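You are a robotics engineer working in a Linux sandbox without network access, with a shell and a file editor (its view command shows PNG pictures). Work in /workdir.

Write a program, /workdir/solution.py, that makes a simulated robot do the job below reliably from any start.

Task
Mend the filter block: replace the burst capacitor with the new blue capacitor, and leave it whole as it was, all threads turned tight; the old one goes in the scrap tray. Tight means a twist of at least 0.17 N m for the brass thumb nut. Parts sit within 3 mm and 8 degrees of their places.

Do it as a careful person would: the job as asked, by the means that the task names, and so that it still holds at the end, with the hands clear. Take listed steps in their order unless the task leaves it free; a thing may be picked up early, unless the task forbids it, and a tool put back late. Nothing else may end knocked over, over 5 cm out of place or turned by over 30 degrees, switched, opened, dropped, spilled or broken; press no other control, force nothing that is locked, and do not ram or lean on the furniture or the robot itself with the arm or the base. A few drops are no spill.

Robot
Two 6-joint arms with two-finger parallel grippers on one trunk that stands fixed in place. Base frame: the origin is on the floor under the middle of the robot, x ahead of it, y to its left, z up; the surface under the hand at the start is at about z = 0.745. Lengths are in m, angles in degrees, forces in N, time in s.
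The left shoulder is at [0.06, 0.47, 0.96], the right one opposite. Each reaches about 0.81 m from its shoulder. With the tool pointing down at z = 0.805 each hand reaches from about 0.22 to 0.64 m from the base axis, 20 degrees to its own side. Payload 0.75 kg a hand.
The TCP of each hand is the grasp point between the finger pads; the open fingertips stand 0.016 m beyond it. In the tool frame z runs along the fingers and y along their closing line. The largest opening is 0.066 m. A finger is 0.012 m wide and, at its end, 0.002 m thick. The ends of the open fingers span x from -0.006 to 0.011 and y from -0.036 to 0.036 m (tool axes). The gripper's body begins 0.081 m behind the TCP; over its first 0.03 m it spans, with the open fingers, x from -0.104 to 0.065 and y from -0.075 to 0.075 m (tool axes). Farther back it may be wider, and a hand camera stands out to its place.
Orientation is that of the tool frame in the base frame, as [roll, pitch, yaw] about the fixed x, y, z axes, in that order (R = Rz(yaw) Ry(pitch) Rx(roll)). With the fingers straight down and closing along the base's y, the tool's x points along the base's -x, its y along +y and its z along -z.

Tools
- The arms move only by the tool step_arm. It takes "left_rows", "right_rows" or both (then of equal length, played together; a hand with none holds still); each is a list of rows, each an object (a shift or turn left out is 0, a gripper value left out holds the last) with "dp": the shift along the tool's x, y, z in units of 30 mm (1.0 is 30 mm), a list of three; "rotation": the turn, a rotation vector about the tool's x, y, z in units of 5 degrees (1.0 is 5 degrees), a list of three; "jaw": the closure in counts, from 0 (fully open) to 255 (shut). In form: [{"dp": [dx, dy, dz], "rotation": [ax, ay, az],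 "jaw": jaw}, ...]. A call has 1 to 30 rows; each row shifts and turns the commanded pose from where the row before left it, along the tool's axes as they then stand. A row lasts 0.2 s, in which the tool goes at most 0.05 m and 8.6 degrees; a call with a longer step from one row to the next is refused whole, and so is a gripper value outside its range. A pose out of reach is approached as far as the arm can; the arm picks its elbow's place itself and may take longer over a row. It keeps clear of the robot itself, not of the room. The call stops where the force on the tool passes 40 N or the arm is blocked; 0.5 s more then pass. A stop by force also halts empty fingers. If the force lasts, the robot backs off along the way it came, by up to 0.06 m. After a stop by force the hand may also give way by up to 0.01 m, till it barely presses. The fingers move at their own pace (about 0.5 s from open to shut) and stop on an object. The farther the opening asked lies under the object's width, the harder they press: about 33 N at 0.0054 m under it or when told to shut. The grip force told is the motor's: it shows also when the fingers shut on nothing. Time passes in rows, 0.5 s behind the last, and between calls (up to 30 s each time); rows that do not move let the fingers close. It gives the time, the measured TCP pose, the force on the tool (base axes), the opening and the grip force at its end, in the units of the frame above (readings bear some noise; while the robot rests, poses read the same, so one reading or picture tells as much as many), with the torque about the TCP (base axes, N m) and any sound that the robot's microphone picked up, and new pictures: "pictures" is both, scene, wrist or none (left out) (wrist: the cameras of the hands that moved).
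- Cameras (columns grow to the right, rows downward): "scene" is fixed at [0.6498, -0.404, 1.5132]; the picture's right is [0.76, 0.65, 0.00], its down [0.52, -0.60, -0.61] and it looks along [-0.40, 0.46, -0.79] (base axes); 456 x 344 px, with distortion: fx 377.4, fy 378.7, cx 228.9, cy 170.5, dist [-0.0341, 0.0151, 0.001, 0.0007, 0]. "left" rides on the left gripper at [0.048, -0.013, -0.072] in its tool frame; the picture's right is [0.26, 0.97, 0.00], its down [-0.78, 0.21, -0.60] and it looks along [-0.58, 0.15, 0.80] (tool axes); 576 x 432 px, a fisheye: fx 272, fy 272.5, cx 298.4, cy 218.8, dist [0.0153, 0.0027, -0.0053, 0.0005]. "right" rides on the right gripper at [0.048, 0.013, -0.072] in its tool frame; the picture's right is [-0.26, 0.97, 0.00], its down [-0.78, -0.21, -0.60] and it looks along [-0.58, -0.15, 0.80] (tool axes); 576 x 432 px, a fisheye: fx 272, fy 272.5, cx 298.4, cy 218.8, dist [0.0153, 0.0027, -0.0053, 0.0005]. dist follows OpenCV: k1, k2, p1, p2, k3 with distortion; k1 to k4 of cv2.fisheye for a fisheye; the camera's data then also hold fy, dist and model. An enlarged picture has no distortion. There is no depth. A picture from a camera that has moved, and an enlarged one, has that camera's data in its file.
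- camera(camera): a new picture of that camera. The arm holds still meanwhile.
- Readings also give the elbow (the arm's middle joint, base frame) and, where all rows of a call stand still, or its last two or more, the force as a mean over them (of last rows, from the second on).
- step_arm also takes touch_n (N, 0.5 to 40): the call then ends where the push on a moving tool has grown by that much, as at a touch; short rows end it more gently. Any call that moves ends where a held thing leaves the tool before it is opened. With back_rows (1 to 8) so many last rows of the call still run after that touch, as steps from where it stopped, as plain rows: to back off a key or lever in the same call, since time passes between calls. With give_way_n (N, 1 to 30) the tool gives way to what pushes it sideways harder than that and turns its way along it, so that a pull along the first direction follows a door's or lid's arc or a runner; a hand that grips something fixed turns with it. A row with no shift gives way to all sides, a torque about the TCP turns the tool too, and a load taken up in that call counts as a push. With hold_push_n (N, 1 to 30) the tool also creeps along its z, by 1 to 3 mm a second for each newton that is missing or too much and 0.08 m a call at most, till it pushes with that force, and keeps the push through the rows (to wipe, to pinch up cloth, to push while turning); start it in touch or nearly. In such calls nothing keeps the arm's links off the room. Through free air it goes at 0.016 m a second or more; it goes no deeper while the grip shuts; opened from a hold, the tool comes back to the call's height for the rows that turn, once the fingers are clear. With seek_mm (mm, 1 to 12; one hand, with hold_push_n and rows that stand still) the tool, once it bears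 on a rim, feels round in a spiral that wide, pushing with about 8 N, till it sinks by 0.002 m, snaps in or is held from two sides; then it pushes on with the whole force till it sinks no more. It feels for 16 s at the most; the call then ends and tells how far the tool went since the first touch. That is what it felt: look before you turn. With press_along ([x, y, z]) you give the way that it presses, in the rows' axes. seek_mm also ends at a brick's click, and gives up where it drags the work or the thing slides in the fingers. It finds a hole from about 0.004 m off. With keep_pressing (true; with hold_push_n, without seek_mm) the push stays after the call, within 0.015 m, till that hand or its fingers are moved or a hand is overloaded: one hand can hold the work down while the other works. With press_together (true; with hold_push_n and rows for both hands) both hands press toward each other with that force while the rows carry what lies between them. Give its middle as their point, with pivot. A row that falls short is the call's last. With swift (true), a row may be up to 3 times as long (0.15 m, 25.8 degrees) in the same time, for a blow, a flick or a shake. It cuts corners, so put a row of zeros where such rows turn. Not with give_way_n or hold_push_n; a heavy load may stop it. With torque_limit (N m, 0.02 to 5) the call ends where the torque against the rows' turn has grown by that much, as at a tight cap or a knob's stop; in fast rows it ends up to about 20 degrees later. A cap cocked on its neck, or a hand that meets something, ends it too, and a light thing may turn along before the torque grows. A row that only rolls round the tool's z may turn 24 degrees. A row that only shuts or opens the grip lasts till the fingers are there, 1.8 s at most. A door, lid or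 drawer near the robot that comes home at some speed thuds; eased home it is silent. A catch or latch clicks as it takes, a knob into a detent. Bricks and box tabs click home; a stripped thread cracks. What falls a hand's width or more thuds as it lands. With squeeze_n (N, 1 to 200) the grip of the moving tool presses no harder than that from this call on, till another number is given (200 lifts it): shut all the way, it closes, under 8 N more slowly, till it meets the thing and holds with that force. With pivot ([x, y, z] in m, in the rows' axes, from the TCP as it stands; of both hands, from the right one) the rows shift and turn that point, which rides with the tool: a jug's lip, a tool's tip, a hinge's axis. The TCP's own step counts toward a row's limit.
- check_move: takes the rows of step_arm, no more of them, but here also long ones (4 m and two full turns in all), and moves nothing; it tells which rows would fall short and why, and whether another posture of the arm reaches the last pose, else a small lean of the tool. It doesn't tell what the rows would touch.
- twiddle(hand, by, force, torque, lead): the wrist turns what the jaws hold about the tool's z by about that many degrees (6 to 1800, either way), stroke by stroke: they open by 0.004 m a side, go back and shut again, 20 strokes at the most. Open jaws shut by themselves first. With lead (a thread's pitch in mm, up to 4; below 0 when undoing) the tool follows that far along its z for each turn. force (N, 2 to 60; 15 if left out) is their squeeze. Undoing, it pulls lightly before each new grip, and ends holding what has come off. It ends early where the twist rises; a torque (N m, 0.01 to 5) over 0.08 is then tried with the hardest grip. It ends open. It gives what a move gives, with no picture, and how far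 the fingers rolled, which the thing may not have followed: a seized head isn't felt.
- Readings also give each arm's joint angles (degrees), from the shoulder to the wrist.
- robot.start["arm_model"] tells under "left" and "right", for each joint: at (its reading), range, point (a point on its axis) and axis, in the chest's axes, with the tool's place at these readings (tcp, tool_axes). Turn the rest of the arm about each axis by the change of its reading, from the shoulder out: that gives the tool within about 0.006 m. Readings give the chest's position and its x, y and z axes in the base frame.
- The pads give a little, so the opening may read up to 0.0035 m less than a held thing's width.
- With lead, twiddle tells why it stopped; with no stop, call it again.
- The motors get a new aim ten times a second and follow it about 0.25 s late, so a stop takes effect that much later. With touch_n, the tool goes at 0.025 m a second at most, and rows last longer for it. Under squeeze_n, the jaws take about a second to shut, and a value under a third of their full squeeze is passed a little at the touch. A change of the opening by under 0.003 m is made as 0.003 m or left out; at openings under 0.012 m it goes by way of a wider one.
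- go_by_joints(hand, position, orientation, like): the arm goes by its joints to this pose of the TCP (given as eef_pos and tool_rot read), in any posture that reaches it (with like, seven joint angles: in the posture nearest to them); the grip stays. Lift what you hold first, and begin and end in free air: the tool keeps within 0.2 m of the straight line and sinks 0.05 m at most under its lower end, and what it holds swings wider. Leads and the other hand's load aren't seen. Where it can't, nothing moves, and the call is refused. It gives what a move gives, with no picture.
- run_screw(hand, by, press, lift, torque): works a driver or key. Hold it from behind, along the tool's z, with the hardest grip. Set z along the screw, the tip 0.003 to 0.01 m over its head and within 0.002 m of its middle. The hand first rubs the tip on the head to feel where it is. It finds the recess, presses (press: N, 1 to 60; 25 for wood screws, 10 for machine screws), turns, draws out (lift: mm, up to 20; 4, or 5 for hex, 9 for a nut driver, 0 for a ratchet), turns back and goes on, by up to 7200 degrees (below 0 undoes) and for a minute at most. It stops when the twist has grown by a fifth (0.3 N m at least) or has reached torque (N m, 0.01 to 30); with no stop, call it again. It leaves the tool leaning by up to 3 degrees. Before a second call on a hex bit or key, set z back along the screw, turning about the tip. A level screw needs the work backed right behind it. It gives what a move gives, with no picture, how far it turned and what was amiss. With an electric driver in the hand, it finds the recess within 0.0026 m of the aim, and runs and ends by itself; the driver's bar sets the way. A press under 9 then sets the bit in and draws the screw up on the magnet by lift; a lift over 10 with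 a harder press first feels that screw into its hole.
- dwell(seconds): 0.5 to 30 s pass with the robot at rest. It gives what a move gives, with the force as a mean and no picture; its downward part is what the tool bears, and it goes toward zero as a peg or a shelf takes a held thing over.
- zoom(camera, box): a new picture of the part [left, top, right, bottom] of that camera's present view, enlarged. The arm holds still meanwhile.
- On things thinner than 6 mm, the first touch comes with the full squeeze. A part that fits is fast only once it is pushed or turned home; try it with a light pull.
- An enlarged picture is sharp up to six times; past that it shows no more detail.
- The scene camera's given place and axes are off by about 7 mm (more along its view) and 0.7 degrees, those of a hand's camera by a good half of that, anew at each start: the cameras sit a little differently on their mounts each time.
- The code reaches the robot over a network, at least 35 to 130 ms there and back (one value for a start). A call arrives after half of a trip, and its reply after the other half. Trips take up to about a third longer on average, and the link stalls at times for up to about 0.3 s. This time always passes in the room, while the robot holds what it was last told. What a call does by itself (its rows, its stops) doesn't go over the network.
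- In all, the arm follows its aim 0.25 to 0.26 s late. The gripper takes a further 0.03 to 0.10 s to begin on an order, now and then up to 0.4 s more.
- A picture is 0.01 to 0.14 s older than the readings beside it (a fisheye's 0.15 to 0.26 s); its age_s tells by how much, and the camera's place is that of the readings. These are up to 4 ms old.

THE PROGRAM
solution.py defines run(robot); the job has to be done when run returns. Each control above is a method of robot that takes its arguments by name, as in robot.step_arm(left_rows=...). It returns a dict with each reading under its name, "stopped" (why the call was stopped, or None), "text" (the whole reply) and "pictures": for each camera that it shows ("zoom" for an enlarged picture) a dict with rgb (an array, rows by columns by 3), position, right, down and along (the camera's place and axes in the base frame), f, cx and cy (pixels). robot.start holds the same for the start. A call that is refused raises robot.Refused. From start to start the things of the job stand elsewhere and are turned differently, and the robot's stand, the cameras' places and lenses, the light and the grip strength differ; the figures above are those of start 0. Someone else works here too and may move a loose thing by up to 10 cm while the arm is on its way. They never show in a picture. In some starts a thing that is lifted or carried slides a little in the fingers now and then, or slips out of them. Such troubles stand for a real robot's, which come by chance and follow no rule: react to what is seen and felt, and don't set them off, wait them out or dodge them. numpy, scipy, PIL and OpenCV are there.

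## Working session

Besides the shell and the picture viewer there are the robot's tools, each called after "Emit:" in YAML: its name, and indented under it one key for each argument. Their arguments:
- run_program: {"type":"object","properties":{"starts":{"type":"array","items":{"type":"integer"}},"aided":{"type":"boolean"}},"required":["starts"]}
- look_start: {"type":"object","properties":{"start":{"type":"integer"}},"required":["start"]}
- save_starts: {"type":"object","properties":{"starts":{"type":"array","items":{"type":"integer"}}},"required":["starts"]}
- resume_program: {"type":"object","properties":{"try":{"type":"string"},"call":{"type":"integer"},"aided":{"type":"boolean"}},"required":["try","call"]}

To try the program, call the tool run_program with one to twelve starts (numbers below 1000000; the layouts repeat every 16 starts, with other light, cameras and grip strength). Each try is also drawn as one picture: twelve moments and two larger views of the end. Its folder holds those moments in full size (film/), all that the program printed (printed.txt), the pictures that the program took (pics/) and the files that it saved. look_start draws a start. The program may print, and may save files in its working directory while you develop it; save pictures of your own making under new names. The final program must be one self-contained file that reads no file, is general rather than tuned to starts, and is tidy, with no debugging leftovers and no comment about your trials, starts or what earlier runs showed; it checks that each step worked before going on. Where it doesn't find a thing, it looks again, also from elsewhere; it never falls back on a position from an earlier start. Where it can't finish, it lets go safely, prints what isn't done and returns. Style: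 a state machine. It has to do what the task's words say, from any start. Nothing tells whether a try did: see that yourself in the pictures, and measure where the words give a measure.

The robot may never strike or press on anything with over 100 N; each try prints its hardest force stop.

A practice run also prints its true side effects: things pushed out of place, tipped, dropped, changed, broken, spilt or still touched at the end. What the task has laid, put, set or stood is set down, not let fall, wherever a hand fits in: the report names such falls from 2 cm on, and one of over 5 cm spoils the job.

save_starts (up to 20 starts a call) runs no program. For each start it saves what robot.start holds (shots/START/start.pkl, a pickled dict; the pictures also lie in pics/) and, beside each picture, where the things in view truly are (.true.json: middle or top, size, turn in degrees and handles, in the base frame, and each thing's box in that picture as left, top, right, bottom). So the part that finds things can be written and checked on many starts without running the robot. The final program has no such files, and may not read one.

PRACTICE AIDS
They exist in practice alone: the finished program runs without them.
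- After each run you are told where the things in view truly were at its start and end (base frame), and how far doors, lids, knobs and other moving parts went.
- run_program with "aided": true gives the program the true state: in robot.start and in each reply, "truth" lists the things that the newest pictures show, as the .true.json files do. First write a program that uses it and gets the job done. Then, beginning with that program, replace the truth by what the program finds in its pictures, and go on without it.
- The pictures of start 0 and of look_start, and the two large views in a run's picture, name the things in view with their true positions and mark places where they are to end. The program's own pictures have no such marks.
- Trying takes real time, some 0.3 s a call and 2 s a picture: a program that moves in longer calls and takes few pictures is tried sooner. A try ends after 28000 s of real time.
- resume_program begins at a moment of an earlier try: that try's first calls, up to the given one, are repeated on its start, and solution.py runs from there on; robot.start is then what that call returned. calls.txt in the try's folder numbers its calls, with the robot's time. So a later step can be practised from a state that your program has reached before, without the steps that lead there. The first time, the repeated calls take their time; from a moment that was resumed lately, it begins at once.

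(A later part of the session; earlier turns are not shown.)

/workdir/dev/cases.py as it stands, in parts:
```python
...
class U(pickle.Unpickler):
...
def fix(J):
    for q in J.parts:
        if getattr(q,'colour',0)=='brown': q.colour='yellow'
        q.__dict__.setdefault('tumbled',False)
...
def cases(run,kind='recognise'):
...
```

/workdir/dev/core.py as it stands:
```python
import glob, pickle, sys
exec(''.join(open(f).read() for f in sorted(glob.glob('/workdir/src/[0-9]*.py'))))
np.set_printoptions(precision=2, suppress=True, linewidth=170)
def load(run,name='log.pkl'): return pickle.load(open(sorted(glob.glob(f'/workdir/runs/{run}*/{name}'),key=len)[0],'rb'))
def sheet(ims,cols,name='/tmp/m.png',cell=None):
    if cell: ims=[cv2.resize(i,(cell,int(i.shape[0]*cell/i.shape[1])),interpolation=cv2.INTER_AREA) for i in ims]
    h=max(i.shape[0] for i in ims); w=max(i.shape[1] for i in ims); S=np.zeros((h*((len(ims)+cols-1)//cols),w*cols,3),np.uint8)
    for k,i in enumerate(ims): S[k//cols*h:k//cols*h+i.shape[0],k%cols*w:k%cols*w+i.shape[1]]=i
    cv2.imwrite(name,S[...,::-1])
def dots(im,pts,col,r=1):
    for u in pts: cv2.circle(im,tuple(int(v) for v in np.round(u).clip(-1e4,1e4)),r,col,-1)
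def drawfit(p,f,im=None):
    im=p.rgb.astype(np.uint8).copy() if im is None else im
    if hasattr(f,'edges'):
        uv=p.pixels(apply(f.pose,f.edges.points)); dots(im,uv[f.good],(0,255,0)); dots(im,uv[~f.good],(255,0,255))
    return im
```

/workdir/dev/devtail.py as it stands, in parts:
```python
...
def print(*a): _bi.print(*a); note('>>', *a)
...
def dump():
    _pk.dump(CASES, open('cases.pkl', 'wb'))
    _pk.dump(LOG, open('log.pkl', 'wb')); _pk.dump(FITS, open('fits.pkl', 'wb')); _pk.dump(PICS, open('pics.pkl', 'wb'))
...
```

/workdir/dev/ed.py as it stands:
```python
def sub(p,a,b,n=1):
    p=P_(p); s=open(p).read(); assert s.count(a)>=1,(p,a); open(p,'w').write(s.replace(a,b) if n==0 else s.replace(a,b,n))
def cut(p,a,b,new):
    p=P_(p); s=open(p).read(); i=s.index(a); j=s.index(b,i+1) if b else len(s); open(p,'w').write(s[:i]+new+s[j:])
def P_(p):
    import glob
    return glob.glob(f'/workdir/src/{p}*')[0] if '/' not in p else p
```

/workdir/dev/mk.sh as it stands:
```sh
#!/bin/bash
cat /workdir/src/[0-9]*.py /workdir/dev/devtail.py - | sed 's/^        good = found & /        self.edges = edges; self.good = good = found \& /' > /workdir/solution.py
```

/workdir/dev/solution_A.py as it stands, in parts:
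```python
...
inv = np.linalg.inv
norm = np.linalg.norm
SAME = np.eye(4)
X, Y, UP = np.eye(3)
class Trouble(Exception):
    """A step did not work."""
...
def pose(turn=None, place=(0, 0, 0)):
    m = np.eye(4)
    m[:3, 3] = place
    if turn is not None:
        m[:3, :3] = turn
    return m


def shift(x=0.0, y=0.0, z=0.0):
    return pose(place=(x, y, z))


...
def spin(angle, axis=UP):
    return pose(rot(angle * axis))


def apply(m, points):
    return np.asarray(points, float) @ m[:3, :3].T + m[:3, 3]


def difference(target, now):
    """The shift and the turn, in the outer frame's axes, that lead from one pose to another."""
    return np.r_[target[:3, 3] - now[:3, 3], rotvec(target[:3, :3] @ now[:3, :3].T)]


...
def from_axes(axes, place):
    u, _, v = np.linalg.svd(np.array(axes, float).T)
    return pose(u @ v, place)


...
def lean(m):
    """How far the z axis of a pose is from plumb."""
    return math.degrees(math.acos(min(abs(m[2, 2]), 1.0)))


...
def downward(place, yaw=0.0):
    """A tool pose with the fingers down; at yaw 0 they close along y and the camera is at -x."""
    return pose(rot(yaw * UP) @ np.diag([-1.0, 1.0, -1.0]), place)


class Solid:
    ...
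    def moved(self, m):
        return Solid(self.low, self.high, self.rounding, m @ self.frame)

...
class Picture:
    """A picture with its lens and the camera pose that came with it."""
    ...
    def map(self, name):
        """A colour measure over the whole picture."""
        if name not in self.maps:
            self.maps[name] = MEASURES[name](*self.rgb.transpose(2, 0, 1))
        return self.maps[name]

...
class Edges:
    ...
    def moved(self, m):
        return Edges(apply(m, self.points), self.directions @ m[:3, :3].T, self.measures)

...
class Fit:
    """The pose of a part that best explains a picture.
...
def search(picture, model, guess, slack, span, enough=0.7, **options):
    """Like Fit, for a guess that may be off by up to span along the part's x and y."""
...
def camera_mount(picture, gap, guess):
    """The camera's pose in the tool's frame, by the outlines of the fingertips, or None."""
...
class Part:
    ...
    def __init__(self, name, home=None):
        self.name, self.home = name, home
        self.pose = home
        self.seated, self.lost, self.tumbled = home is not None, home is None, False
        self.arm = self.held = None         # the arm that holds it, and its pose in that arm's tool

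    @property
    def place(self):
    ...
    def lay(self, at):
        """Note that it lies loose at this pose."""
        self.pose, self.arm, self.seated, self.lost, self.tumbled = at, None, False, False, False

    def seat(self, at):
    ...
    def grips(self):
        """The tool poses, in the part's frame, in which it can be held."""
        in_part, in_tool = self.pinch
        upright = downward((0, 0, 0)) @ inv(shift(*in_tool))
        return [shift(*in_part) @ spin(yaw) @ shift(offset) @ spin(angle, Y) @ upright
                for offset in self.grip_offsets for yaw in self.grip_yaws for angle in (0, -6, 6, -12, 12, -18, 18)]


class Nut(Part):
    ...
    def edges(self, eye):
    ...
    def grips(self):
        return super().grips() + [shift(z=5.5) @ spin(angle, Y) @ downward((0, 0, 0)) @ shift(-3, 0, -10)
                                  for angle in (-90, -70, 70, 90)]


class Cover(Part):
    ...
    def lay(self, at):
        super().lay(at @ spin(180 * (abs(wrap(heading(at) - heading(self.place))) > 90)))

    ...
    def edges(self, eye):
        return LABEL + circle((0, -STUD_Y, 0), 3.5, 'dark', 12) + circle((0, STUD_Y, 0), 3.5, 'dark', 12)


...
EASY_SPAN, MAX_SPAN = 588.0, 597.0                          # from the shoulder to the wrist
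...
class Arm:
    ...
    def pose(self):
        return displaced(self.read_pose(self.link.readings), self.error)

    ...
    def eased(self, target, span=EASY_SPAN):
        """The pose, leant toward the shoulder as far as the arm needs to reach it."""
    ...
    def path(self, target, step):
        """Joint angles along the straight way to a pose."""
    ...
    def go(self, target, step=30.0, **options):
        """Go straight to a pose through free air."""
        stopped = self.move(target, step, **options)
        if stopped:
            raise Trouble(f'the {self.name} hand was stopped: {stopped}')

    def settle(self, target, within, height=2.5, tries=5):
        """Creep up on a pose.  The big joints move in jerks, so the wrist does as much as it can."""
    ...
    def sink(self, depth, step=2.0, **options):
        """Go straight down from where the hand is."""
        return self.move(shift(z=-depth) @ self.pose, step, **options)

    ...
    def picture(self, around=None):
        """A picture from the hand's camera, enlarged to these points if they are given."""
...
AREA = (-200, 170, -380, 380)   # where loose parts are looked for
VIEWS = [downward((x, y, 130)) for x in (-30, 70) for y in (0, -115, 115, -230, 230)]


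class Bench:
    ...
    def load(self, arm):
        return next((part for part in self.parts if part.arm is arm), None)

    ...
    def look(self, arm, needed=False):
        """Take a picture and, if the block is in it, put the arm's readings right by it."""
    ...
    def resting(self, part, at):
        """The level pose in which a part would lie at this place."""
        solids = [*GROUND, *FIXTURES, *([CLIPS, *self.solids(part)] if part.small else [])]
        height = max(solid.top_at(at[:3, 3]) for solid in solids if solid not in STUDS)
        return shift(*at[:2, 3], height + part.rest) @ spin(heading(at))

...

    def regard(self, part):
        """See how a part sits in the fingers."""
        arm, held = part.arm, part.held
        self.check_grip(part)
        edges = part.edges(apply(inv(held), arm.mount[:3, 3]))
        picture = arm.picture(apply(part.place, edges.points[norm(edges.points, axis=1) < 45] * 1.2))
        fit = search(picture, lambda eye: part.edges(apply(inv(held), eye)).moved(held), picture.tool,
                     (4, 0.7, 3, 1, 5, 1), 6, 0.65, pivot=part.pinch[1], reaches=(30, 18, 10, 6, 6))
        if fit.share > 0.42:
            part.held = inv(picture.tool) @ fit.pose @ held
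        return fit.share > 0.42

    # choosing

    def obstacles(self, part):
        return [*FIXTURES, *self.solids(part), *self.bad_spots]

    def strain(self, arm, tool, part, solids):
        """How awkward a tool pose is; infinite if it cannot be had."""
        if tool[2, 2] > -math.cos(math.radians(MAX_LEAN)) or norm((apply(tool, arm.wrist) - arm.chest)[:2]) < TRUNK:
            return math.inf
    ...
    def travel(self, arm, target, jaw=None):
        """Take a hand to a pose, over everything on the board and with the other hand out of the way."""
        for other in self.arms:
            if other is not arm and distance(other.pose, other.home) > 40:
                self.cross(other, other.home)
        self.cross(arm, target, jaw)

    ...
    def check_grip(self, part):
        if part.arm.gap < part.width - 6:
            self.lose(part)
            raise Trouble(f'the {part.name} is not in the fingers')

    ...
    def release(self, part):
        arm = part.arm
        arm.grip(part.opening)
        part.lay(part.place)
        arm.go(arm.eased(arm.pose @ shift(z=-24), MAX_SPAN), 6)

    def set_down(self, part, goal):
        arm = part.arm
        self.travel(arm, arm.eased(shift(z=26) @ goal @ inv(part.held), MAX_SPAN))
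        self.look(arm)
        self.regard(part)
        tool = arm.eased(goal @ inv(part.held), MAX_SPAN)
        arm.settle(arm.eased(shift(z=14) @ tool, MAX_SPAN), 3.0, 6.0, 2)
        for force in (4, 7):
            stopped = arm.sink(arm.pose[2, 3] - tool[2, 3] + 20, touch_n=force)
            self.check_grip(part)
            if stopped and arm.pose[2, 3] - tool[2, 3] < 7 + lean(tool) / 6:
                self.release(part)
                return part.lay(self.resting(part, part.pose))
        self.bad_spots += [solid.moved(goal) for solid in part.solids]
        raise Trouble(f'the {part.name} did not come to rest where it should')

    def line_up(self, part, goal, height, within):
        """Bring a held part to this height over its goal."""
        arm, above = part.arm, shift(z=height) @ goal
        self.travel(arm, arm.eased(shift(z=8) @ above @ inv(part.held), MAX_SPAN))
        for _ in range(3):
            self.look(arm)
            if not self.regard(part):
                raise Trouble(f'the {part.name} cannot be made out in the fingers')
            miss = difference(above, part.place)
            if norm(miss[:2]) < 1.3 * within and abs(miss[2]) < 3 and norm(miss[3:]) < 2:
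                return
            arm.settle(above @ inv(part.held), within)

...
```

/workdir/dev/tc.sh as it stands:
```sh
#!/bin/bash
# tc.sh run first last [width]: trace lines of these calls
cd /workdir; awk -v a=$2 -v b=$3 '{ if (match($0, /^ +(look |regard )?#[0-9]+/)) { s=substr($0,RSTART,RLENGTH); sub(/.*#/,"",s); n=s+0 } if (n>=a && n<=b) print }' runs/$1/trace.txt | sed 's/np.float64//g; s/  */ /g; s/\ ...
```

View /tmp/m.png

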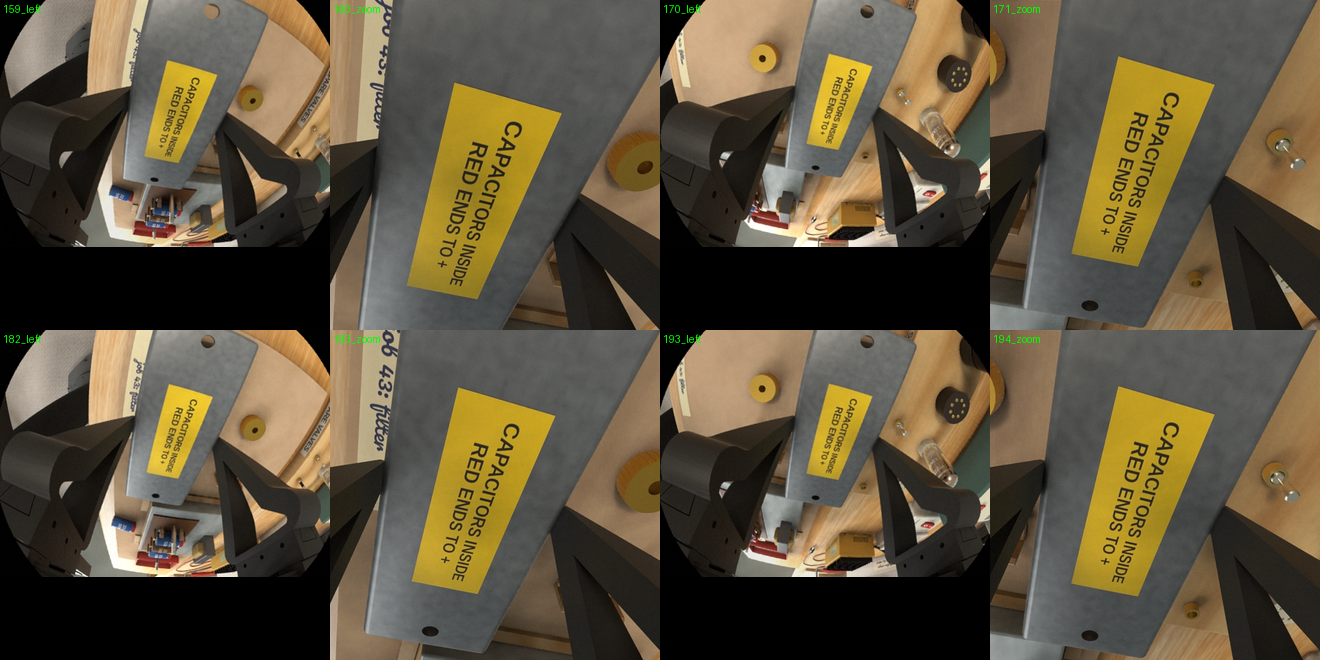

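```bash
cd /workdir; cat > dev/t49.py <<'E'
import json,sys,numpy as np
from PIL import Image
exec(open('/workdir/dev/solution_A.py').read())
np.set_printoptions(precision=2,suppress=True,linewidth=200)
def pic(run,n):
    d=json.load(open(f'/workdir/runs/{run}/pics/{n}.json')); d['rgb']=np.array(Image.open(f'/workdir/runs/{run}/pics/{n}.png').convert('RGB'))
    return Picture(d,SAME)
run='051_start205'
told=from_axes([[0.26,0.97,0],[-0.78,0.21,-0.6],[-0.58,0.15,0.8]],(48,-13,-72))
p=pic(run,'004_zoom'); mount=camera_mount(p,66,told); print(difference(mount,told))
c=Cover('c',SAME)
held=inv(c.grips()[0]); print(held)
for n in ('160','171','183','194','207','218'):
    p=pic(run,n+'_zoom'); p.camera=mount; p.tool=SAME; p.gap=57.5
    for held in (inv(c.grips()[0]),):
        model=lambda eye: c.edges(apply(inv(held), eye)).moved(held)
        fit=search(p,model,SAME,(4,0.7,3,1,5,1),6,0.65,pivot=c.pinch[1],reaches=(30,18,10,6,6))
        best=max((Fit(p,model,shift(x,0,z)@shift(*c.pinch[1])@spin(a,Y)@inv(shift(*c.pinch[1])),(4,1,3,1,5,1),pivot=c.pinch[1],reaches=(30,18,10,6,6)) for x in (-6,0,6) for z in (0,5,10,15) for a in (-20,-10,0,10,20)),key=lambda f:f.share)
        P=shift(*c.pinch[1])
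        print(n,'as run',round(fit.share,2),difference(fit.pose@P,P),' wide',round(best.share,2),difference(best.pose@P,P))
E
python3 dev/t49.py; dev/tc.sh 052_start205 132 156 210
```

```text
[ 3.33 -2.56 -3.51  0.3  -0.2  -0.24]
[[-0.  1.  0.  2.]
 [ 1.  0.  0.  0.]
 [-0. -0. -1. -0.]
 [ 0.  0.  0.  1.]]
160 as run 0.96 [-2.91  0.04 -0.27 -0.36  0.48 -0.38]  wide 0.96 [-2.95  0.06 -0.22 -0.43  0.4  -0.37]
171 as run 0.41 [ 0.45 -0.22  0.54 -0.06  1.12 -0.17]  wide 0.97 [-2.17  0.12 12.85  0.07  0.   -0.14]
183 as run 0.4 [ 0.66 -0.23  0.99 -0.06  2.8  -0.14]  wide 0.97 [-1.9   0.09 13.09  0.15  1.9  -0.11]
194 as run 0.4 [ 0.58 -0.23  0.66 -0.07  1.53 -0.16]  wide 0.97 [-2.17  0.12 12.96  0.02 -0.07 -0.12]
207 as run 0.41 [ 0.54 -0.23  0.86 -0.05  2.   -0.14]  wide 0.97 [-2.01  0.1  13.    0.14  1.12 -0.12]
218 as run 0.41 [ 0.46 -0.23  0.55 -0.07  1.14 -0.13]  wide 0.97 [-2.18  0.12 12.93  0.02 -0.03 -0.1 ]
 #132 r release n=5 p=[0.1 -146.4 -21.6] tilt=[-0.5 -0.4] j=-17 sp=507 F=[-0.2, -0.2, -0.8] tw=0.00 gap=38.4 
== put_aside at call 132
 #133 r cross n=3 p=[0.4 -146.4 51.3] tilt=[-1. -0.7] j=-17 sp=515 F=[-0.2, 0.4, -1.1] tw=0.04 gap=38.4 
 #134 r cross n=13 p=[-141.6 -412. 155.3] tilt=[1.1 1.2] j=19 sp=311 F=[1.6, 1.7, 0.6] tw=0.08 gap=38.4 
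 #135 l cross n=15 p=[-29.3 -0.7 116.6] tilt=[-0.9 1.5] j=50 sp=586 F=[-3.2, 5.7, -1.2] tw=-0.02 gap=66.0 
 look #136 share 0.99 of 1 spread 0.50 err [6.1 -3.14 1.01 -0.4 2.3 2.66]
 recognise new capacitor True share 0.97 of 1 [-77.1 5.67 -50.48] yaw -13 lean 0.3 <blue ca [-77, 6, -50] -103.0 9>
 #137 l cross n=16 p=[-1.7 -2.2 47.8] tilt=[-0.1 0.2] j=-42 sp=582 F=[-3.2, 3.4, 0.3] tw=0.04 gap=66.0 
 look #138 share 0.98 of 1 spread 0.22 err [5.75 -4.78 -0.02 -1.22 1.93 3.12]
 #139 l cross n=3 p=[1.7 -5.1 27.9] tilt=[0.4 -0.4] j=-41 sp=581 F=[0.1, -1.0, 0.8] tw=-0.03 gap=66.0 
 look #140 share 0.85 of 1 spread 0.27 err [6.36 -4.81 -0.15 -1.26 1.87 3.16]
 #141 l enclose n=3 p=[-0.3 -1. 16. ] tilt=[-0. 0.2] j=-41 sp=577 F=[1.1, -1.7, 1.2] tw=-0.04 gap=66.0 
 #142 l enclose n=3 p=[-0.1 -1.5 21.2] tilt=[-0.3 0.1] j=-41 sp=579 F=[-4.0, 5.0, 0.9] tw=0.04 gap=66.0 
 #143 l enclose n=9 touch=8 p=[1.3 -2.2 3.5] tilt=[0.3 -0.1] j=-41 sp=576 F=[0.4, -2.0, 0.1] tw=-0.04 gap=66.0 
 #144 l enclose n=3 touch=8 p=[-0.1 -0.9 -3. ] tilt=[0.1 -0.1] j=-41 sp=574 F=[0.8, -0.8, 0.7] tw=0.03 gap=66.0 
 #145 l enclose n=3 p=[0.4 -1.6 1.1] tilt=[-0.1 0.2] j=-41 sp=577 F=[-3.1, 5.6, 0.6] tw=0.04 gap=66.0 
 #146 l grip/take n=1 squee=200 p=[0.4 -2.1 1.2] tilt=[-0.1 0.2] j=-41 sp=577 F=[-0.1, 0.5, 2.5] tw=0.05 gap=57.5 
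 #147 l lift n=14 p=[-0.9 1. 28.4] tilt=[-0.5 0.5] j=-41 sp=579 F=[0.6, -0.9, -3.0] tw=0.01 gap=57.5 
 #148 l cross n=2 p=[-2.8 2.4 65. ] tilt=[-0.8 1.2] j=-41 sp=585 F=[0.6, -0.1, -3.1] tw=0.02 gap=57.5 
 #149 l cross n=13 p=[-36.9 215.7 66.7] tilt=[0.3 -1.2] j=-58 sp=410 F=[2.6, -1.7, -2.0] tw=0.01 gap=57.5 
 #150 l cross n=6 p=[-35.5 218.7 1.5] tilt=[0. 0.1] j=-57 sp=398 F=[-0.3, 0.4, 0.2] tw=-0.03 gap=57.5 
 look #151 share 0.75 of 1 spread 1.24 err [6.2 -3.58 0.98 -1.12 1.67 4.25]
 regard #152 cover True share 0.96 of 1 held [0.7 0.06 1.81] place [-34.07 219.3 0.06] <grey fi [-36, 217, -19] -90.0 1>
 #153 l set_down n=3 p=[-37. 218.9 -7.6] tilt=[-0.4 -0.3] j=-57 sp=397 F=[0.3, -0.5, 0.0] tw=0.04 gap=57.5 
 #154 l set_down n=18 touch=4 p=[-36.9 218.4 -22. ] tilt=[-0.4 -0.4] j=-57 sp=395 F=[1.6, -0.8, 3.2] tw=-0.02 gap=57.5 STOP 10 
 #155 l grip/release n=1 p=[-37.7 219.3 -21.9] tilt=[-0.7 0. ] j=-57 sp=396 F=[0.4, -0.5, -0.3] tw=-0.02 gap=66.0 
 #156 l release n=5 p=[-40.2 220.4 0.6] tilt=[-1.3 0.2] j=-57 sp=398 F=[-0.2, 0.6, -2.8] tw=0.01 gap=66.0 
== inspect at call 156
```

```bash
cd /workdir; grep -l "cases.pkl" dev/*.py; cat dev/t40.py | head -60; ls runs/*/cases.pkl | wc -l; df -h /workdir | tail -1
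```

```text
dev/cases.py
dev/devtail.py
dev/t34.py
exec(open('/workdir/dev/cases.py').read())
from multiprocessing import Pool
last=[]; _s=search
def search(*a,**k):
    f=_s(*a,**k); last.append((f,a[0])); return f
def setw(w): MEASURES['brown']=lambda r,g,b: MEASURES['yellow'](r,g,b)-w*np.log(r+g+b+60)
def one(run):
    F=[]; setw(0); seen=set()
    for n,J,part,arm,at,T in (xcases(run) if '040' in run else []):
        if 'burst' not in part.name or not T or distance(at,shift(*T[0][0]))<40: continue
        key=(tuple((at[:3,3]/8).round()),tuple((arm.pose[:3,3]/20).round()))
        if key in seen or len(seen)>30: continue
        seen.add(key); last.clear(); J.examine(part,arm,at); F.append(round(max(f[0].share for f in last),2))
    out=f'{run} false {sorted(F)[::-1][:8]}'; seen=set()
    for n,J,part,p,T in cases(run):
        if 'burst' not in part.name or not T or not part.lost or norm(T[0][0][:2]-p.tool[:2,3])>140: continue
        key=tuple((p.camera[:3,3]/25).round())
        if key in seen or np.isnan(colours(p,'red',T[0][0]+np.array([[8,8,0],[-8,8,0],[8,-8,0],[-8,-8,0.]]))).any(): continue
        seen.add(key); out+=f'\n   #{n}'
        for w in (0,.1,.25):
            setw(w); p.maps={}; P=list(J.places(part,p))[1:]; tu=p.pixels(T[0][0])
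            r=[(k,round(wrap(heading(at)-T[0][1]-90))) for k,at in enumerate(P) if norm(p.pixels(at[:3,3])-tu)<16]
            out+=f'  {str(r[:2]):22}/{len(P)}'
    return out
for r in Pool(2).map(one,['040_start67','040_start74','040_start66','040_start76','039_start67'],1): print(r)
117
/dev/vda        252G   31G   52G  38% /
```

```bash
cd /workdir; cat dev/cases.py; grep -h "regard #" runs/05[02]*/trace.txt runs/04[4-9]*/trace.txt 2>/dev/null | sed -E 's/.*regard #[0-9]+ (.*) (True|False) (share [0-9.]+|no fit).*/\1 \3/' | sed 's/left //;s/right //' | python3 -c "
import sys,collections,numpy as np
D=collections.defaultdict(list)
for l in sys.stdin:
    w=l.split()
    try: D[w[0]].append(float(w[-1]))
    except: D[w[0]].append(0)
for k,v in D.items(): print(k,len(v),np.percentile(v,[0,2,5,10,25,50,90]).round(2))"; grep -h "regard #" runs/0[3-5]*/trace.txt | python3 -c "
import sys,re
for l in sys.stdin:
    m=re.search(r'regard #\d+ (.*?) (True|False) (?:share ([\d.]+)|no fit).*change \[(.*?)\]',l)
    if m:
        c=[float(x) for x in m[4].split()]
        if m[2]=='False' or abs(c[2])>4.5 or abs(c[4])>9 : print(m[1],m[2],m[3],c)
" | tail -40
```

```text
exec(open('/workdir/dev/core.py').read())
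import io,time
class U(pickle.Unpickler):
    def find_class(s,mod,name):
        return globals()[name] if name in globals() and isinstance(globals()[name],type) and not mod.startswith(('numpy','scipy')) else super().find_class(mod,name)
    def persistent_load(s,p): return None if p=='robot' else np.zeros(p,np.float32)
def fix(J):
    for q in J.parts:
        if getattr(q,'colour',0)=='brown': q.colour='yellow'
        q.__dict__.setdefault('tumbled',False)
def word(p): return {'Nut':'nut','Cover':'cover','Tray':'tray'}.get(type(p).__name__,'burst' if 'burst' in p.name else 'blue cap')
def cases(run,kind='recognise'):
    L=load(run); org=None
    for l in L:
        for x in l[3].get('truth',[]):
            if x['name']=='filter block' and 'centre' in x and org is None: org=1000*np.array(x['centre'])-[28,0,-25]
    for k,n,b in load(run,'cases.pkl'):
        if k!=kind: continue
        J,args=U(io.BytesIO(b)).load(); fix(J)
        if kind=='recognise':
            part,cam,tool,gap,spread=args
            i=max(i for i in range(n) if L[i][3].get('pictures')); o=L[i][3]
            p=Picture(list(o['pictures'].values())[0],J.link.origin); p.camera,p.tool,p.gap,p.spread=cam,tool,gap,spread
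            for x in o.get('truth',[]):
                if x['name']=='filter block' and 'centre' in x: org=1000*np.array(x['centre'])-[28,0,-25]
            T=[(1000*np.array(x['centre'])-org,x.get('yaw'),x.get('tilt')) for x in o.get('truth',[]) if word(part) in x['name'] and 'centre' in x]
            T=[t for t in T if not any(q is not part and type(q) is type(part) and q.pose is not None and norm(apply(q.place,(0,0,5.5*isinstance(q,Nut)))-t[0])<8 for q in J.parts)]
            yield i+1,J,part,p,T
def crop(p,at,r=60,size=300,im=None):
    im=p.rgb.astype(np.uint8) if im is None else im
    c=p.pixels(at); s=r*p.focal[0]/norm(at-p.camera[:3,3]); k=size/2/s
    M=np.array([[k,0,size/2-k*c[0]],[0,k,size/2-k*c[1]]]); return cv2.warpAffine(im,M,(size,size),flags=cv2.INTER_CUBIC),M
def xcases(run):
    L=load(run); org=None
    for l in L:
        for x in l[3].get('truth',[]):
            if x['name']=='filter block' and 'centre' in x and org is None: org=1000*np.array(x['centre'])-[28,0,-25]
    for k,n,b in load(run,'cases.pkl'):
        if k!='examine': continue
        J,(part,arm,at)=U(io.BytesIO(b)).load(); fix(J); o=L[n][3]; J.link.call=lambda name,o=o,**k:o
        T=[(1000*np.array(x['centre'])-org,x.get('yaw'),x.get('tilt')) for x in o.get('truth',[]) if word(part) in x['name'] and 'centre' in x]
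        T=[t for t in T if not any(q is not part and type(q) is type(part) and q.pose is not None and norm(apply(q.place,(0,0,5.5*isinstance(q,Nut)))-t[0])<8 for q in J.parts)]
        yield n+1,J,part,arm,at,T
nut 270 [0.23 0.48 0.57 0.63 0.72 0.78 0.86]
cover 57 [0.93 0.93 0.96 0.96 0.96 0.96 0.96]
burst 13 [0.29 0.34 0.4  0.49 0.52 0.63 0.83]
new 56 [0.47 0.58 0.6  0.62 0.7  0.85 0.92]
left nut False 0.32 [0.0, 0.0, 0.0, 0.0, 0.0, 0.0]
new capacitor False 0.33 [0.0, 0.0, 0.0, 0.0, 0.0, 0.0]
new capacitor False 0.40 [0.0, 0.0, 0.0, 0.0, 0.0, 0.0]
burst capacitor False 0.43 [0.0, 0.0, 0.0, 0.0, 0.0, 0.0]
new capacitor False 0.36 [0.0, 0.0, 0.0, 0.0, 0.0, 0.0]
new capacitor True 0.69 [-1.06, 0.02, -4.8, 0.02, -0.09, 0.19]
burst capacitor False 0.26 [0.0, 0.0, 0.0, 0.0, 0.0, 0.0]
left nut False 0.40 [0.0, 0.0, 0.0, 0.0, 0.0, 0.0]
right nut False 0.39 [0.0, 0.0, 0.0, 0.0, 0.0, 0.0]
left nut False 0.37 [0.0, 0.0, 0.0, 0.0, 0.0, 0.0]
right nut False 0.40 [0.0, 0.0, 0.0, 0.0, 0.0, 0.0]
right nut False 0.39 [0.0, 0.0, 0.0, 0.0, 0.0, 0.0]
right nut True 0.75 [1.96, 0.09, -4.76, 0.12, -0.45, -0.01]
right nut False 0.41 [0.0, 0.0, 0.0, 0.0, 0.0, 0.0]
right nut False 0.40 [0.0, 0.0, 0.0, 0.0, 0.0, 0.0]
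right nut False 0.35 [0.0, 0.0, 0.0, 0.0, 0.0, 0.0]
left nut False 0.30 [0.0, 0.0, 0.0, 0.0, 0.0, 0.0]
left nut False 0.34 [0.0, 0.0, 0.0, 0.0, 0.0, 0.0]
left nut False 0.38 [0.0, 0.0, 0.0, 0.0, 0.0, 0.0]
left nut True 0.70 [-2.74, 0.38, 4.81, -0.16, -3.53, -0.0]
right nut False 0.23 [0.0, 0.0, 0.0, 0.0, 0.0, 0.0]
burst capacitor False 0.29 [0.0, 0.0, 0.0, 0.0, 0.0, 0.0]
new capacitor True 0.62 [1.34, 0.02, -5.58, 0.0, 0.29, 0.17]
```

```bash
cd /workdir; cat dev/core.py | head -20; cat > dev/t50.py <<'E'
exec(open('/workdir/dev/cases.py').read())
from multiprocessing import Pool
import collections
def rcases(run):
    L=load(run)
    for k,n,b in load(run,'cases.pkl'):
        if k!='regard' or n>=len(L) or 'zoom' not in L[n][3].get('pictures',{}): continue
        J,(part,)=U(io.BytesIO(b)).load(); fix(J); o=L[n][3]; J.link.call=lambda name,o=o,**k:o
        yield n+1,J,part
def fits(J,part,held,slides):
    arm=part.arm; picture=arm.picture(np.zeros((2,3)))
    model=lambda eye: part.edges(apply(inv(held), eye)).moved(held)
    out=[]
    for s in slides:
        f=search(picture,model,picture.tool@shift(z=s),(4,0.7,3,1,5,1),6,0.65,pivot=part.pinch[1],reaches=(30,18,10,6,6))
        out.append((f.share,inv(picture.tool)@f.pose@held))
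    return out
SL=(0,6,-6,12,18)
def one(run):
    R=[]
    for n,J,part in rcases(run):
        base=fits(J,part,part.held,SL); kind=part.name.split()[-1][:3] if 'burst' not in part.name else 'bur'
        R.append((kind,'none',run,n,[(round(s,2),round(norm((h-base[0][1])[:3,3]),1)) for s,h in base]))
        if base[0][0]>0.55 and n%2:
            true=base[0][1]; P=shift(*part.pinch[1])
            for name,d in ((('z9',shift(z=-9)),('z15',shift(z=-15)),('r12',P@spin(12,Y)@inv(P)),('r20',P@spin(-20,Y)@inv(P))) if kind=='cov' else (('z4',shift(z=-4)),('z7',shift(z=-7)),('z-6',shift(z=6)))):
                R.append((kind,name,run,n,[(round(s,2),round(norm((h-true)[:3,3]),1)) for s,h in fits(J,part,d@true,SL)]))
    return R
import glob,os
runs=[os.path.basename(d) for d in sorted(glob.glob('/workdir/runs/05[02]*'))]
t=time.time(); R=sum(Pool(2).map(one,runs,1),[]); pickle.dump(R,open('/tmp/r50.pkl','wb')); print(len(R),time.time()-t)
E
timeout 570 python3 dev/t50.py
```

```text
import glob, pickle, sys
exec(''.join(open(f).read() for f in sorted(glob.glob('/workdir/src/[0-9]*.py'))))
np.set_printoptions(precision=2, suppress=True, linewidth=170)
def load(run,name='log.pkl'): return pickle.load(open(sorted(glob.glob(f'/workdir/runs/{run}*/{name}'),key=len)[0],'rb'))
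def sheet(ims,cols,name='/tmp/m.png',cell=None):
    if cell: ims=[cv2.resize(i,(cell,int(i.shape[0]*cell/i.shape[1])),interpolation=cv2.INTER_AREA) for i in ims]
    h=max(i.shape[0] for i in ims); w=max(i.shape[1] for i in ims); S=np.zeros((h*((len(ims)+cols-1)//cols),w*cols,3),np.uint8)
    for k,i in enumerate(ims): S[k//cols*h:k//cols*h+i.shape[0],k%cols*w:k%cols*w+i.shape[1]]=i
    cv2.imwrite(name,S[...,::-1])
def dots(im,pts,col,r=1):
    for u in pts: cv2.circle(im,tuple(int(v) for v in np.round(u).clip(-1e4,1e4)),r,col,-1)
def drawfit(p,f,im=None):
    im=p.rgb.astype(np.uint8).copy() if im is None else im
    if hasattr(f,'edges'):
        uv=p.pixels(apply(f.pose,f.edges.points)); dots(im,uv[f.good],(0,255,0)); dots(im,uv[~f.good],(255,0,255))
    return im
633 151.5918369293213
```

```bash
cd /workdir; cat > dev/t51.py <<'E'
import pickle,collections,numpy as np
R=pickle.load(open('/tmp/r50.pkl','rb'))
def choose(c,margin,stop,n=5):
    best,found=0.42,None
    for k,(s,e) in enumerate(c[:n]):
        if s>best+(margin if k else 0): best,found=s,e
        if best>stop: break
    return found
for margin,stop,n in ((0,0,1),(0.05,0.65,5),(0.1,0.65,5),(0.1,0.75,5),(0.15,0.75,5)):
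    D=collections.defaultdict(collections.Counter)
    for kind,name,run,k,c in R:
        e=choose(c,margin,stop,n); D[kind,name]['lost' if e is None else 'ok' if e<1.5 else 'off' if e<4 else 'BAD']+=1
    print(margin,stop,n,'; '.join(f"{k[0]}/{k[1]} "+','.join(f'{a}{b}' for a,b in v.items()) for k,v in sorted(D.items())))
for r in R:
    if r[1]=='none' and (choose(r[4],.1,.75) or 0)>1.5: print(r[0],r[2],r[3],[(float(a),float(b)) for a,b in r[4]])
E
python3 dev/t51.py
```

```text
0 0 1 bur/none ok12,lost1; bur/z-6 off3,ok1; bur/z4 ok4; bur/z7 lost4; cap/none ok56; cap/z-6 off3,lost2,ok19,BAD1; cap/z4 ok24,off1; cap/z7 BAD7,lost17,ok1; cov/none ok57; cov/r12 ok30,BAD2; cov/r20 lost3,ok28,BAD1; cov/z15 lost32; cov/z9 BAD19,off2,ok11; nut/none ok112; nut/z-6 BAD33,lost17,ok9,off1; nut/z4 ok60; nut/z7 BAD35,lost25
0.05 0.65 5 bur/none ok12,lost1; bur/z-6 ok4; bur/z4 ok4; bur/z7 ok4; cap/none ok55,BAD1; cap/z-6 ok24,off1; cap/z4 ok24,off1; cap/z7 ok25; cov/none ok57; cov/r12 ok30,BAD2; cov/r20 BAD20,lost1,ok11; cov/z15 ok32; cov/z9 ok32; nut/none ok112; nut/z-6 ok60; nut/z4 ok60; nut/z7 ok60
0.1 0.65 5 bur/none ok12,lost1; bur/z-6 off1,ok3; bur/z4 ok4; bur/z7 ok4; cap/none ok55,BAD1; cap/z-6 ok24,off1; cap/z4 ok24,off1; cap/z7 ok25; cov/none ok57; cov/r12 ok30,BAD2; cov/r20 lost3,ok27,BAD2; cov/z15 ok32; cov/z9 ok32; nut/none ok112; nut/z-6 ok60; nut/z4 ok60; nut/z7 ok60
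0.1 0.75 5 bur/none ok12,lost1; bur/z-6 off1,ok3; bur/z4 ok4; bur/z7 ok4; cap/none ok55,BAD1; cap/z-6 ok24,off1; cap/z4 ok24,off1; cap/z7 ok25; cov/none ok57; cov/r12 ok30,BAD2; cov/r20 lost3,ok27,BAD2; cov/z15 ok32; cov/z9 ok32; nut/none ok112; nut/z-6 ok60; nut/z4 ok60; nut/z7 ok60
0.15 0.75 5 bur/none ok12,lost1; bur/z-6 off1,ok3; bur/z4 ok4; bur/z7 ok4; cap/none ok56; cap/z-6 ok23,off1,BAD1; cap/z4 ok24,off1; cap/z7 ok25; cov/none ok57; cov/r12 ok30,BAD2; cov/r20 lost3,ok28,BAD1; cov/z15 ok32; cov/z9 ok32; nut/none ok112; nut/z-6 ok57,BAD3; nut/z4 ok60; nut/z7 ok59,BAD1
cap 050_start98 214 [(0.47, 0.0), (0.21, 10.1), (0.59, 7.4), (0.24, 13.0), (0.38, 20.1)]
```

```bash
cd /workdir; dev/tc.sh 050_start98 208 216 230 | cut -c1-230; sed -i 's/picture.tool@shift(z=s),/picture.tool@shift(*part.pinch[1])@shift(z=s[0])@spin(s[1],Y)@inv(shift(*part.pinch[1])),/; s/^SL=.*/SL=((0,0),(6,0),(-6,0),(12,0),(0,15),(0,-15),(18,0))/' dev/t50.py; sed -i "s/(('z4',shift(z=-4)),/(('r15',P@spin(15 if n%4==1 else -15,Y)@inv(P)),/" dev/t50.py; sed -i 's/round(norm((h-true)\[:3,3\]),1)/round(max(norm((h-true)[:3,3]),norm(difference(h,true)[3:])\/3),1)/; s/round(norm((h-base\[0\]\[1\])\[:3,3\]),1)/round(max(norm((h-base[0][1])[:3,3]),norm(difference(h,base[0][1])[3:])\/3),1)/' dev/t50.py; timeout 570 python3 dev/t50.py; sed -i 's/^for margin,stop,n in .*/for margin,stop,n in ((0,0,1),(0.05,0.75,7),(0.1,0.65,7),(0.1,0.75,7),(0.07,0.8,7)):/; s/choose(r\[4\],.1,.75)/choose(r[4],.05,.75,7)/' dev/t51.py; python3 dev/t51.py
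```

```text
 #208 l insert n=25 touch=4 p=[-2.8 -0.7 -5.7] tilt=[-0.9 -0. ] j=-126 sp=547 F=[-2.3, 3.2, -0.6] tw=-0.02 gap=20.6 STOP 12 
 regard #209 new capacitor True share 0.61 of 5 held [2.59 0.13 6.75] place [-0.28 -0.87 -12.49] <blue ca [0, -1, -12] -90.0 28>
 #210 l press/seat_new n=10 hold_=15 p=[-2. -1.8 -6.3] tilt=[-0.7 -0.3] j=-126 sp=547 F=[-5.2, 8.8, 15.8] tw=0.04 gap=20.6 
 #211 l seat_new n=8 touch=0.5 p=[-2.7 -0.5 -6.5] tilt=[-0.8 -0.2] j=-126 sp=546 F=[-2.9, 3.1, -0.2] tw=-0.01 gap=20.6 STOP 1 
 #212 l press/seat_new n=10 hold_=24 p=[-1.1 -0.3 -20.4] tilt=[-0.8 -0.2] j=-126 sp=546 F=[-10.6, 15.3, 26.7] tw=0.02 gap=18.5 snap
 #213 l seat_new n=8 touch=0.5 p=[-1.3 0.1 -20.5] tilt=[-0.8 -0.2] j=-126 sp=546 F=[-2.0, 1.7, -0.7] tw=-0.06 gap=18.3 STOP 1 
 regard #214 new capacitor True share 0.47 of 5 held [-3.63 1.42 5.95] place [-4.99 -1.3 -26.4 ] <blue ca [1, 0, -20] -93.0 41>
 #215 l grip/release n=1 p=[-1. -0.7 -19.9] tilt=[-0.8 -0.4] j=-126 sp=546 F=[1.2, -2.1, 3.2] tw=0.03 gap=31.5 
 #216 l release n=5 p=[-1.8 1.1 -0.2] tilt=[-1.1 0.2] j=-126 sp=548 F=[-0.9, 0.0, -1.6] tw=-0.02 gap=31.4 
== seat_cover at call 216
633 226.10699582099915
0 0 1 bur/none ok12,lost1; bur/r15 lost3,off1; bur/z-6 off3,ok1; bur/z7 lost4; cap/none ok56; cap/r15 lost15,BAD3,off6,ok1; cap/z-6 off3,lost2,ok19,BAD1; cap/z7 BAD7,lost17,ok1; cov/none ok57; cov/r12 ok30,BAD2; cov/r20 lost3,BAD29; cov/z15 lost32; cov/z9 BAD19,off2,ok11; nut/none ok112; nut/r15 BAD12,lost43,off5; nut/z-6 BAD33,lost17,ok9,off1; nut/z7 BAD35,lost25
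0.05 0.75 7 bur/none ok12,lost1; bur/r15 ok4; bur/z-6 ok4; bur/z7 ok4; cap/none ok55,BAD1; cap/r15 ok25; cap/z-6 ok24,off1; cap/z7 ok25; cov/none ok57; cov/r12 ok32; cov/r20 ok32; cov/z15 ok32; cov/z9 ok32; nut/none ok112; nut/r15 ok60; nut/z-6 ok60; nut/z7 ok60
0.1 0.65 7 bur/none ok12,lost1; bur/r15 ok4; bur/z-6 off1,ok3; bur/z7 ok4; cap/none ok55,BAD1; cap/r15 ok25; cap/z-6 ok24,off1; cap/z7 ok25; cov/none ok57; cov/r12 ok32; cov/r20 ok32; cov/z15 ok32; cov/z9 ok32; nut/none ok112; nut/r15 ok60; nut/z-6 ok60; nut/z7 ok60
0.1 0.75 7 bur/none ok12,lost1; bur/r15 ok4; bur/z-6 off1,ok3; bur/z7 ok4; cap/none ok55,BAD1; cap/r15 ok25; cap/z-6 ok24,off1; cap/z7 ok25; cov/none ok57; cov/r12 ok32; cov/r20 ok32; cov/z15 ok32; cov/z9 ok32; nut/none ok112; nut/r15 ok60; nut/z-6 ok60; nut/z7 ok60
0.07 0.8 7 bur/none ok12,lost1; bur/r15 ok4; bur/z-6 ok4; bur/z7 ok4; cap/none ok55,BAD1; cap/r15 ok25; cap/z-6 ok24,off1; cap/z7 ok25; cov/none ok57; cov/r12 ok32; cov/r20 ok32; cov/z15 ok32; cov/z9 ok32; nut/none ok112; nut/r15 ok60; nut/z-6 ok60; nut/z7 ok60
cap 050_start98 214 [(0.47, 0.0), (0.21, 10.1), (0.59, 7.4), (0.24, 13.0), (0.39, 4.7), (0.38, 5.6), (0.38, 20.1)]
```

```bash
cd /workdir; python3 - <<'E'
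exec(open('/workdir/dev/ed.py').read())
cut('50','''    def regard(self, part):''','''    # choosing''','''    def regard(self, part):
        """See how a part sits in the fingers; False if it cannot be made out."""
        arm, held, pinch = part.arm, part.held, np.array(part.pinch[1])
        self.check_grip(part)
        edges = part.edges(apply(inv(held), arm.mount[:3, 3]))
        picture = arm.picture(apply(part.place, edges.points[norm(edges.points, axis=1) < 45] * 1.2))
        best, found = 0.37, None
        for slide, tilt in SLIDES:
            guess = picture.tool @ shift(*pinch + slide * UP) @ spin(tilt, Y) @ shift(*-pinch)
            fit = search(picture, lambda eye: part.edges(apply(inv(held), eye)).moved(held), guess,
                         (4, 0.7, 3, 1, 5, 1), 6, 0.65, pivot=pinch, reaches=(30, 18, 10, 6, 6))
            if fit.share > best + 0.05:
                best, found = fit.share, fit.pose
            if best > 0.75:
                break
        if found is not None:
            part.held = inv(picture.tool) @ found @ held
        return found is not None

''')
sub('50','''VIEWS = [downward((x, y, 130)) for x in (-30, 70) for y in (0, -115, 115, -230, 230)]
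''','''VIEWS = [downward((x, y, 130)) for x in (-30, 70) for y in (0, -115, 115, -230, 230)]
SLIDES = ((0, 0), (6, 0), (-6, 0), (12, 0), (0, 15), (0, -15), (18, 0))     # how a held part may slide and tilt
''')
cut('50','''    def set_down(self, part, goal):''','''    def line_up(''','''    def set_down(self, part, goal):
        """Lower a part till it touches at about the height of its goal, and let go."""
        arm = part.arm

        def tool(height=0.0):
            return arm.eased(shift(z=height) @ goal @ inv(part.held), MAX_SPAN)

        self.travel(arm, tool(26))
        self.look(arm)
        self.regard(part)
        arm.settle(tool(14), 3.0, 6.0, 2)
        for force in (4, 7):
            stopped = arm.sink(arm.pose[2, 3] - tool()[2, 3] + 20, touch_n=force)
            self.check_grip(part)
            if stopped and arm.pose[2, 3] - tool()[2, 3] < 7 + lean(tool()) / 6 + 4 * part.balked:
                self.release(part)
                return part.lay(self.resting(part, part.pose))
            self.regard(part)
        part.balked += 1
        self.bad_spots += [solid.moved(goal) for solid in part.solids]
        raise Trouble(f'the {part.name} did not come to rest where it should')

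''')
sub('50','self.travel(arm, arm.eased(shift(z=8) @ above @ inv(part.held), MAX_SPAN))','self.travel(arm, arm.eased(shift(z=14) @ above @ inv(part.held), MAX_SPAN))')
sub('30','''        self.arm = self.held = None         # the arm that holds it, and its pose in that arm's tool
''','''        self.arm = self.held = None         # the arm that holds it, and its pose in that arm's tool
        self.balked = 0                     # how often it has touched down too high since it was picked up
''')
sub('30','''        self.pose, self.arm, self.seated, self.lost, self.tumbled = at, None, False, False, False
''','''        self.pose, self.arm, self.balked = at, None, 0
        self.seated = self.lost = self.tumbled = False
''')
E
for d in runs/0*; do if grep -qE "left the tool|not in the fingers" $d/printed.txt 2>/dev/null && ! grep -q "FAULT" $d/trace.txt 2>/dev/null; then echo -n "${d#runs/}($(grep -cE 'left the tool|not in the fingers' $d/printed.txt)) "; fi; done
```

```text
030_start0(2) 035_start27(1) 035_start31(1) 038_start62(1) 038_start63(1) 039_start18(2) 041_start84(1) 041_start86(2) 041_start88(2) 041_start93(2) 043_start21(4) 043_start23(1) 043_start27(2) 043_start31(5) 049_start29(1) 051_start204(1) 051_start206(1) 051_start208(1) 051_start211(2) 052_start205(1) 
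```

```bash
cd /workdir; dev/mk.sh </dev/null
```

```text
(no output)
```

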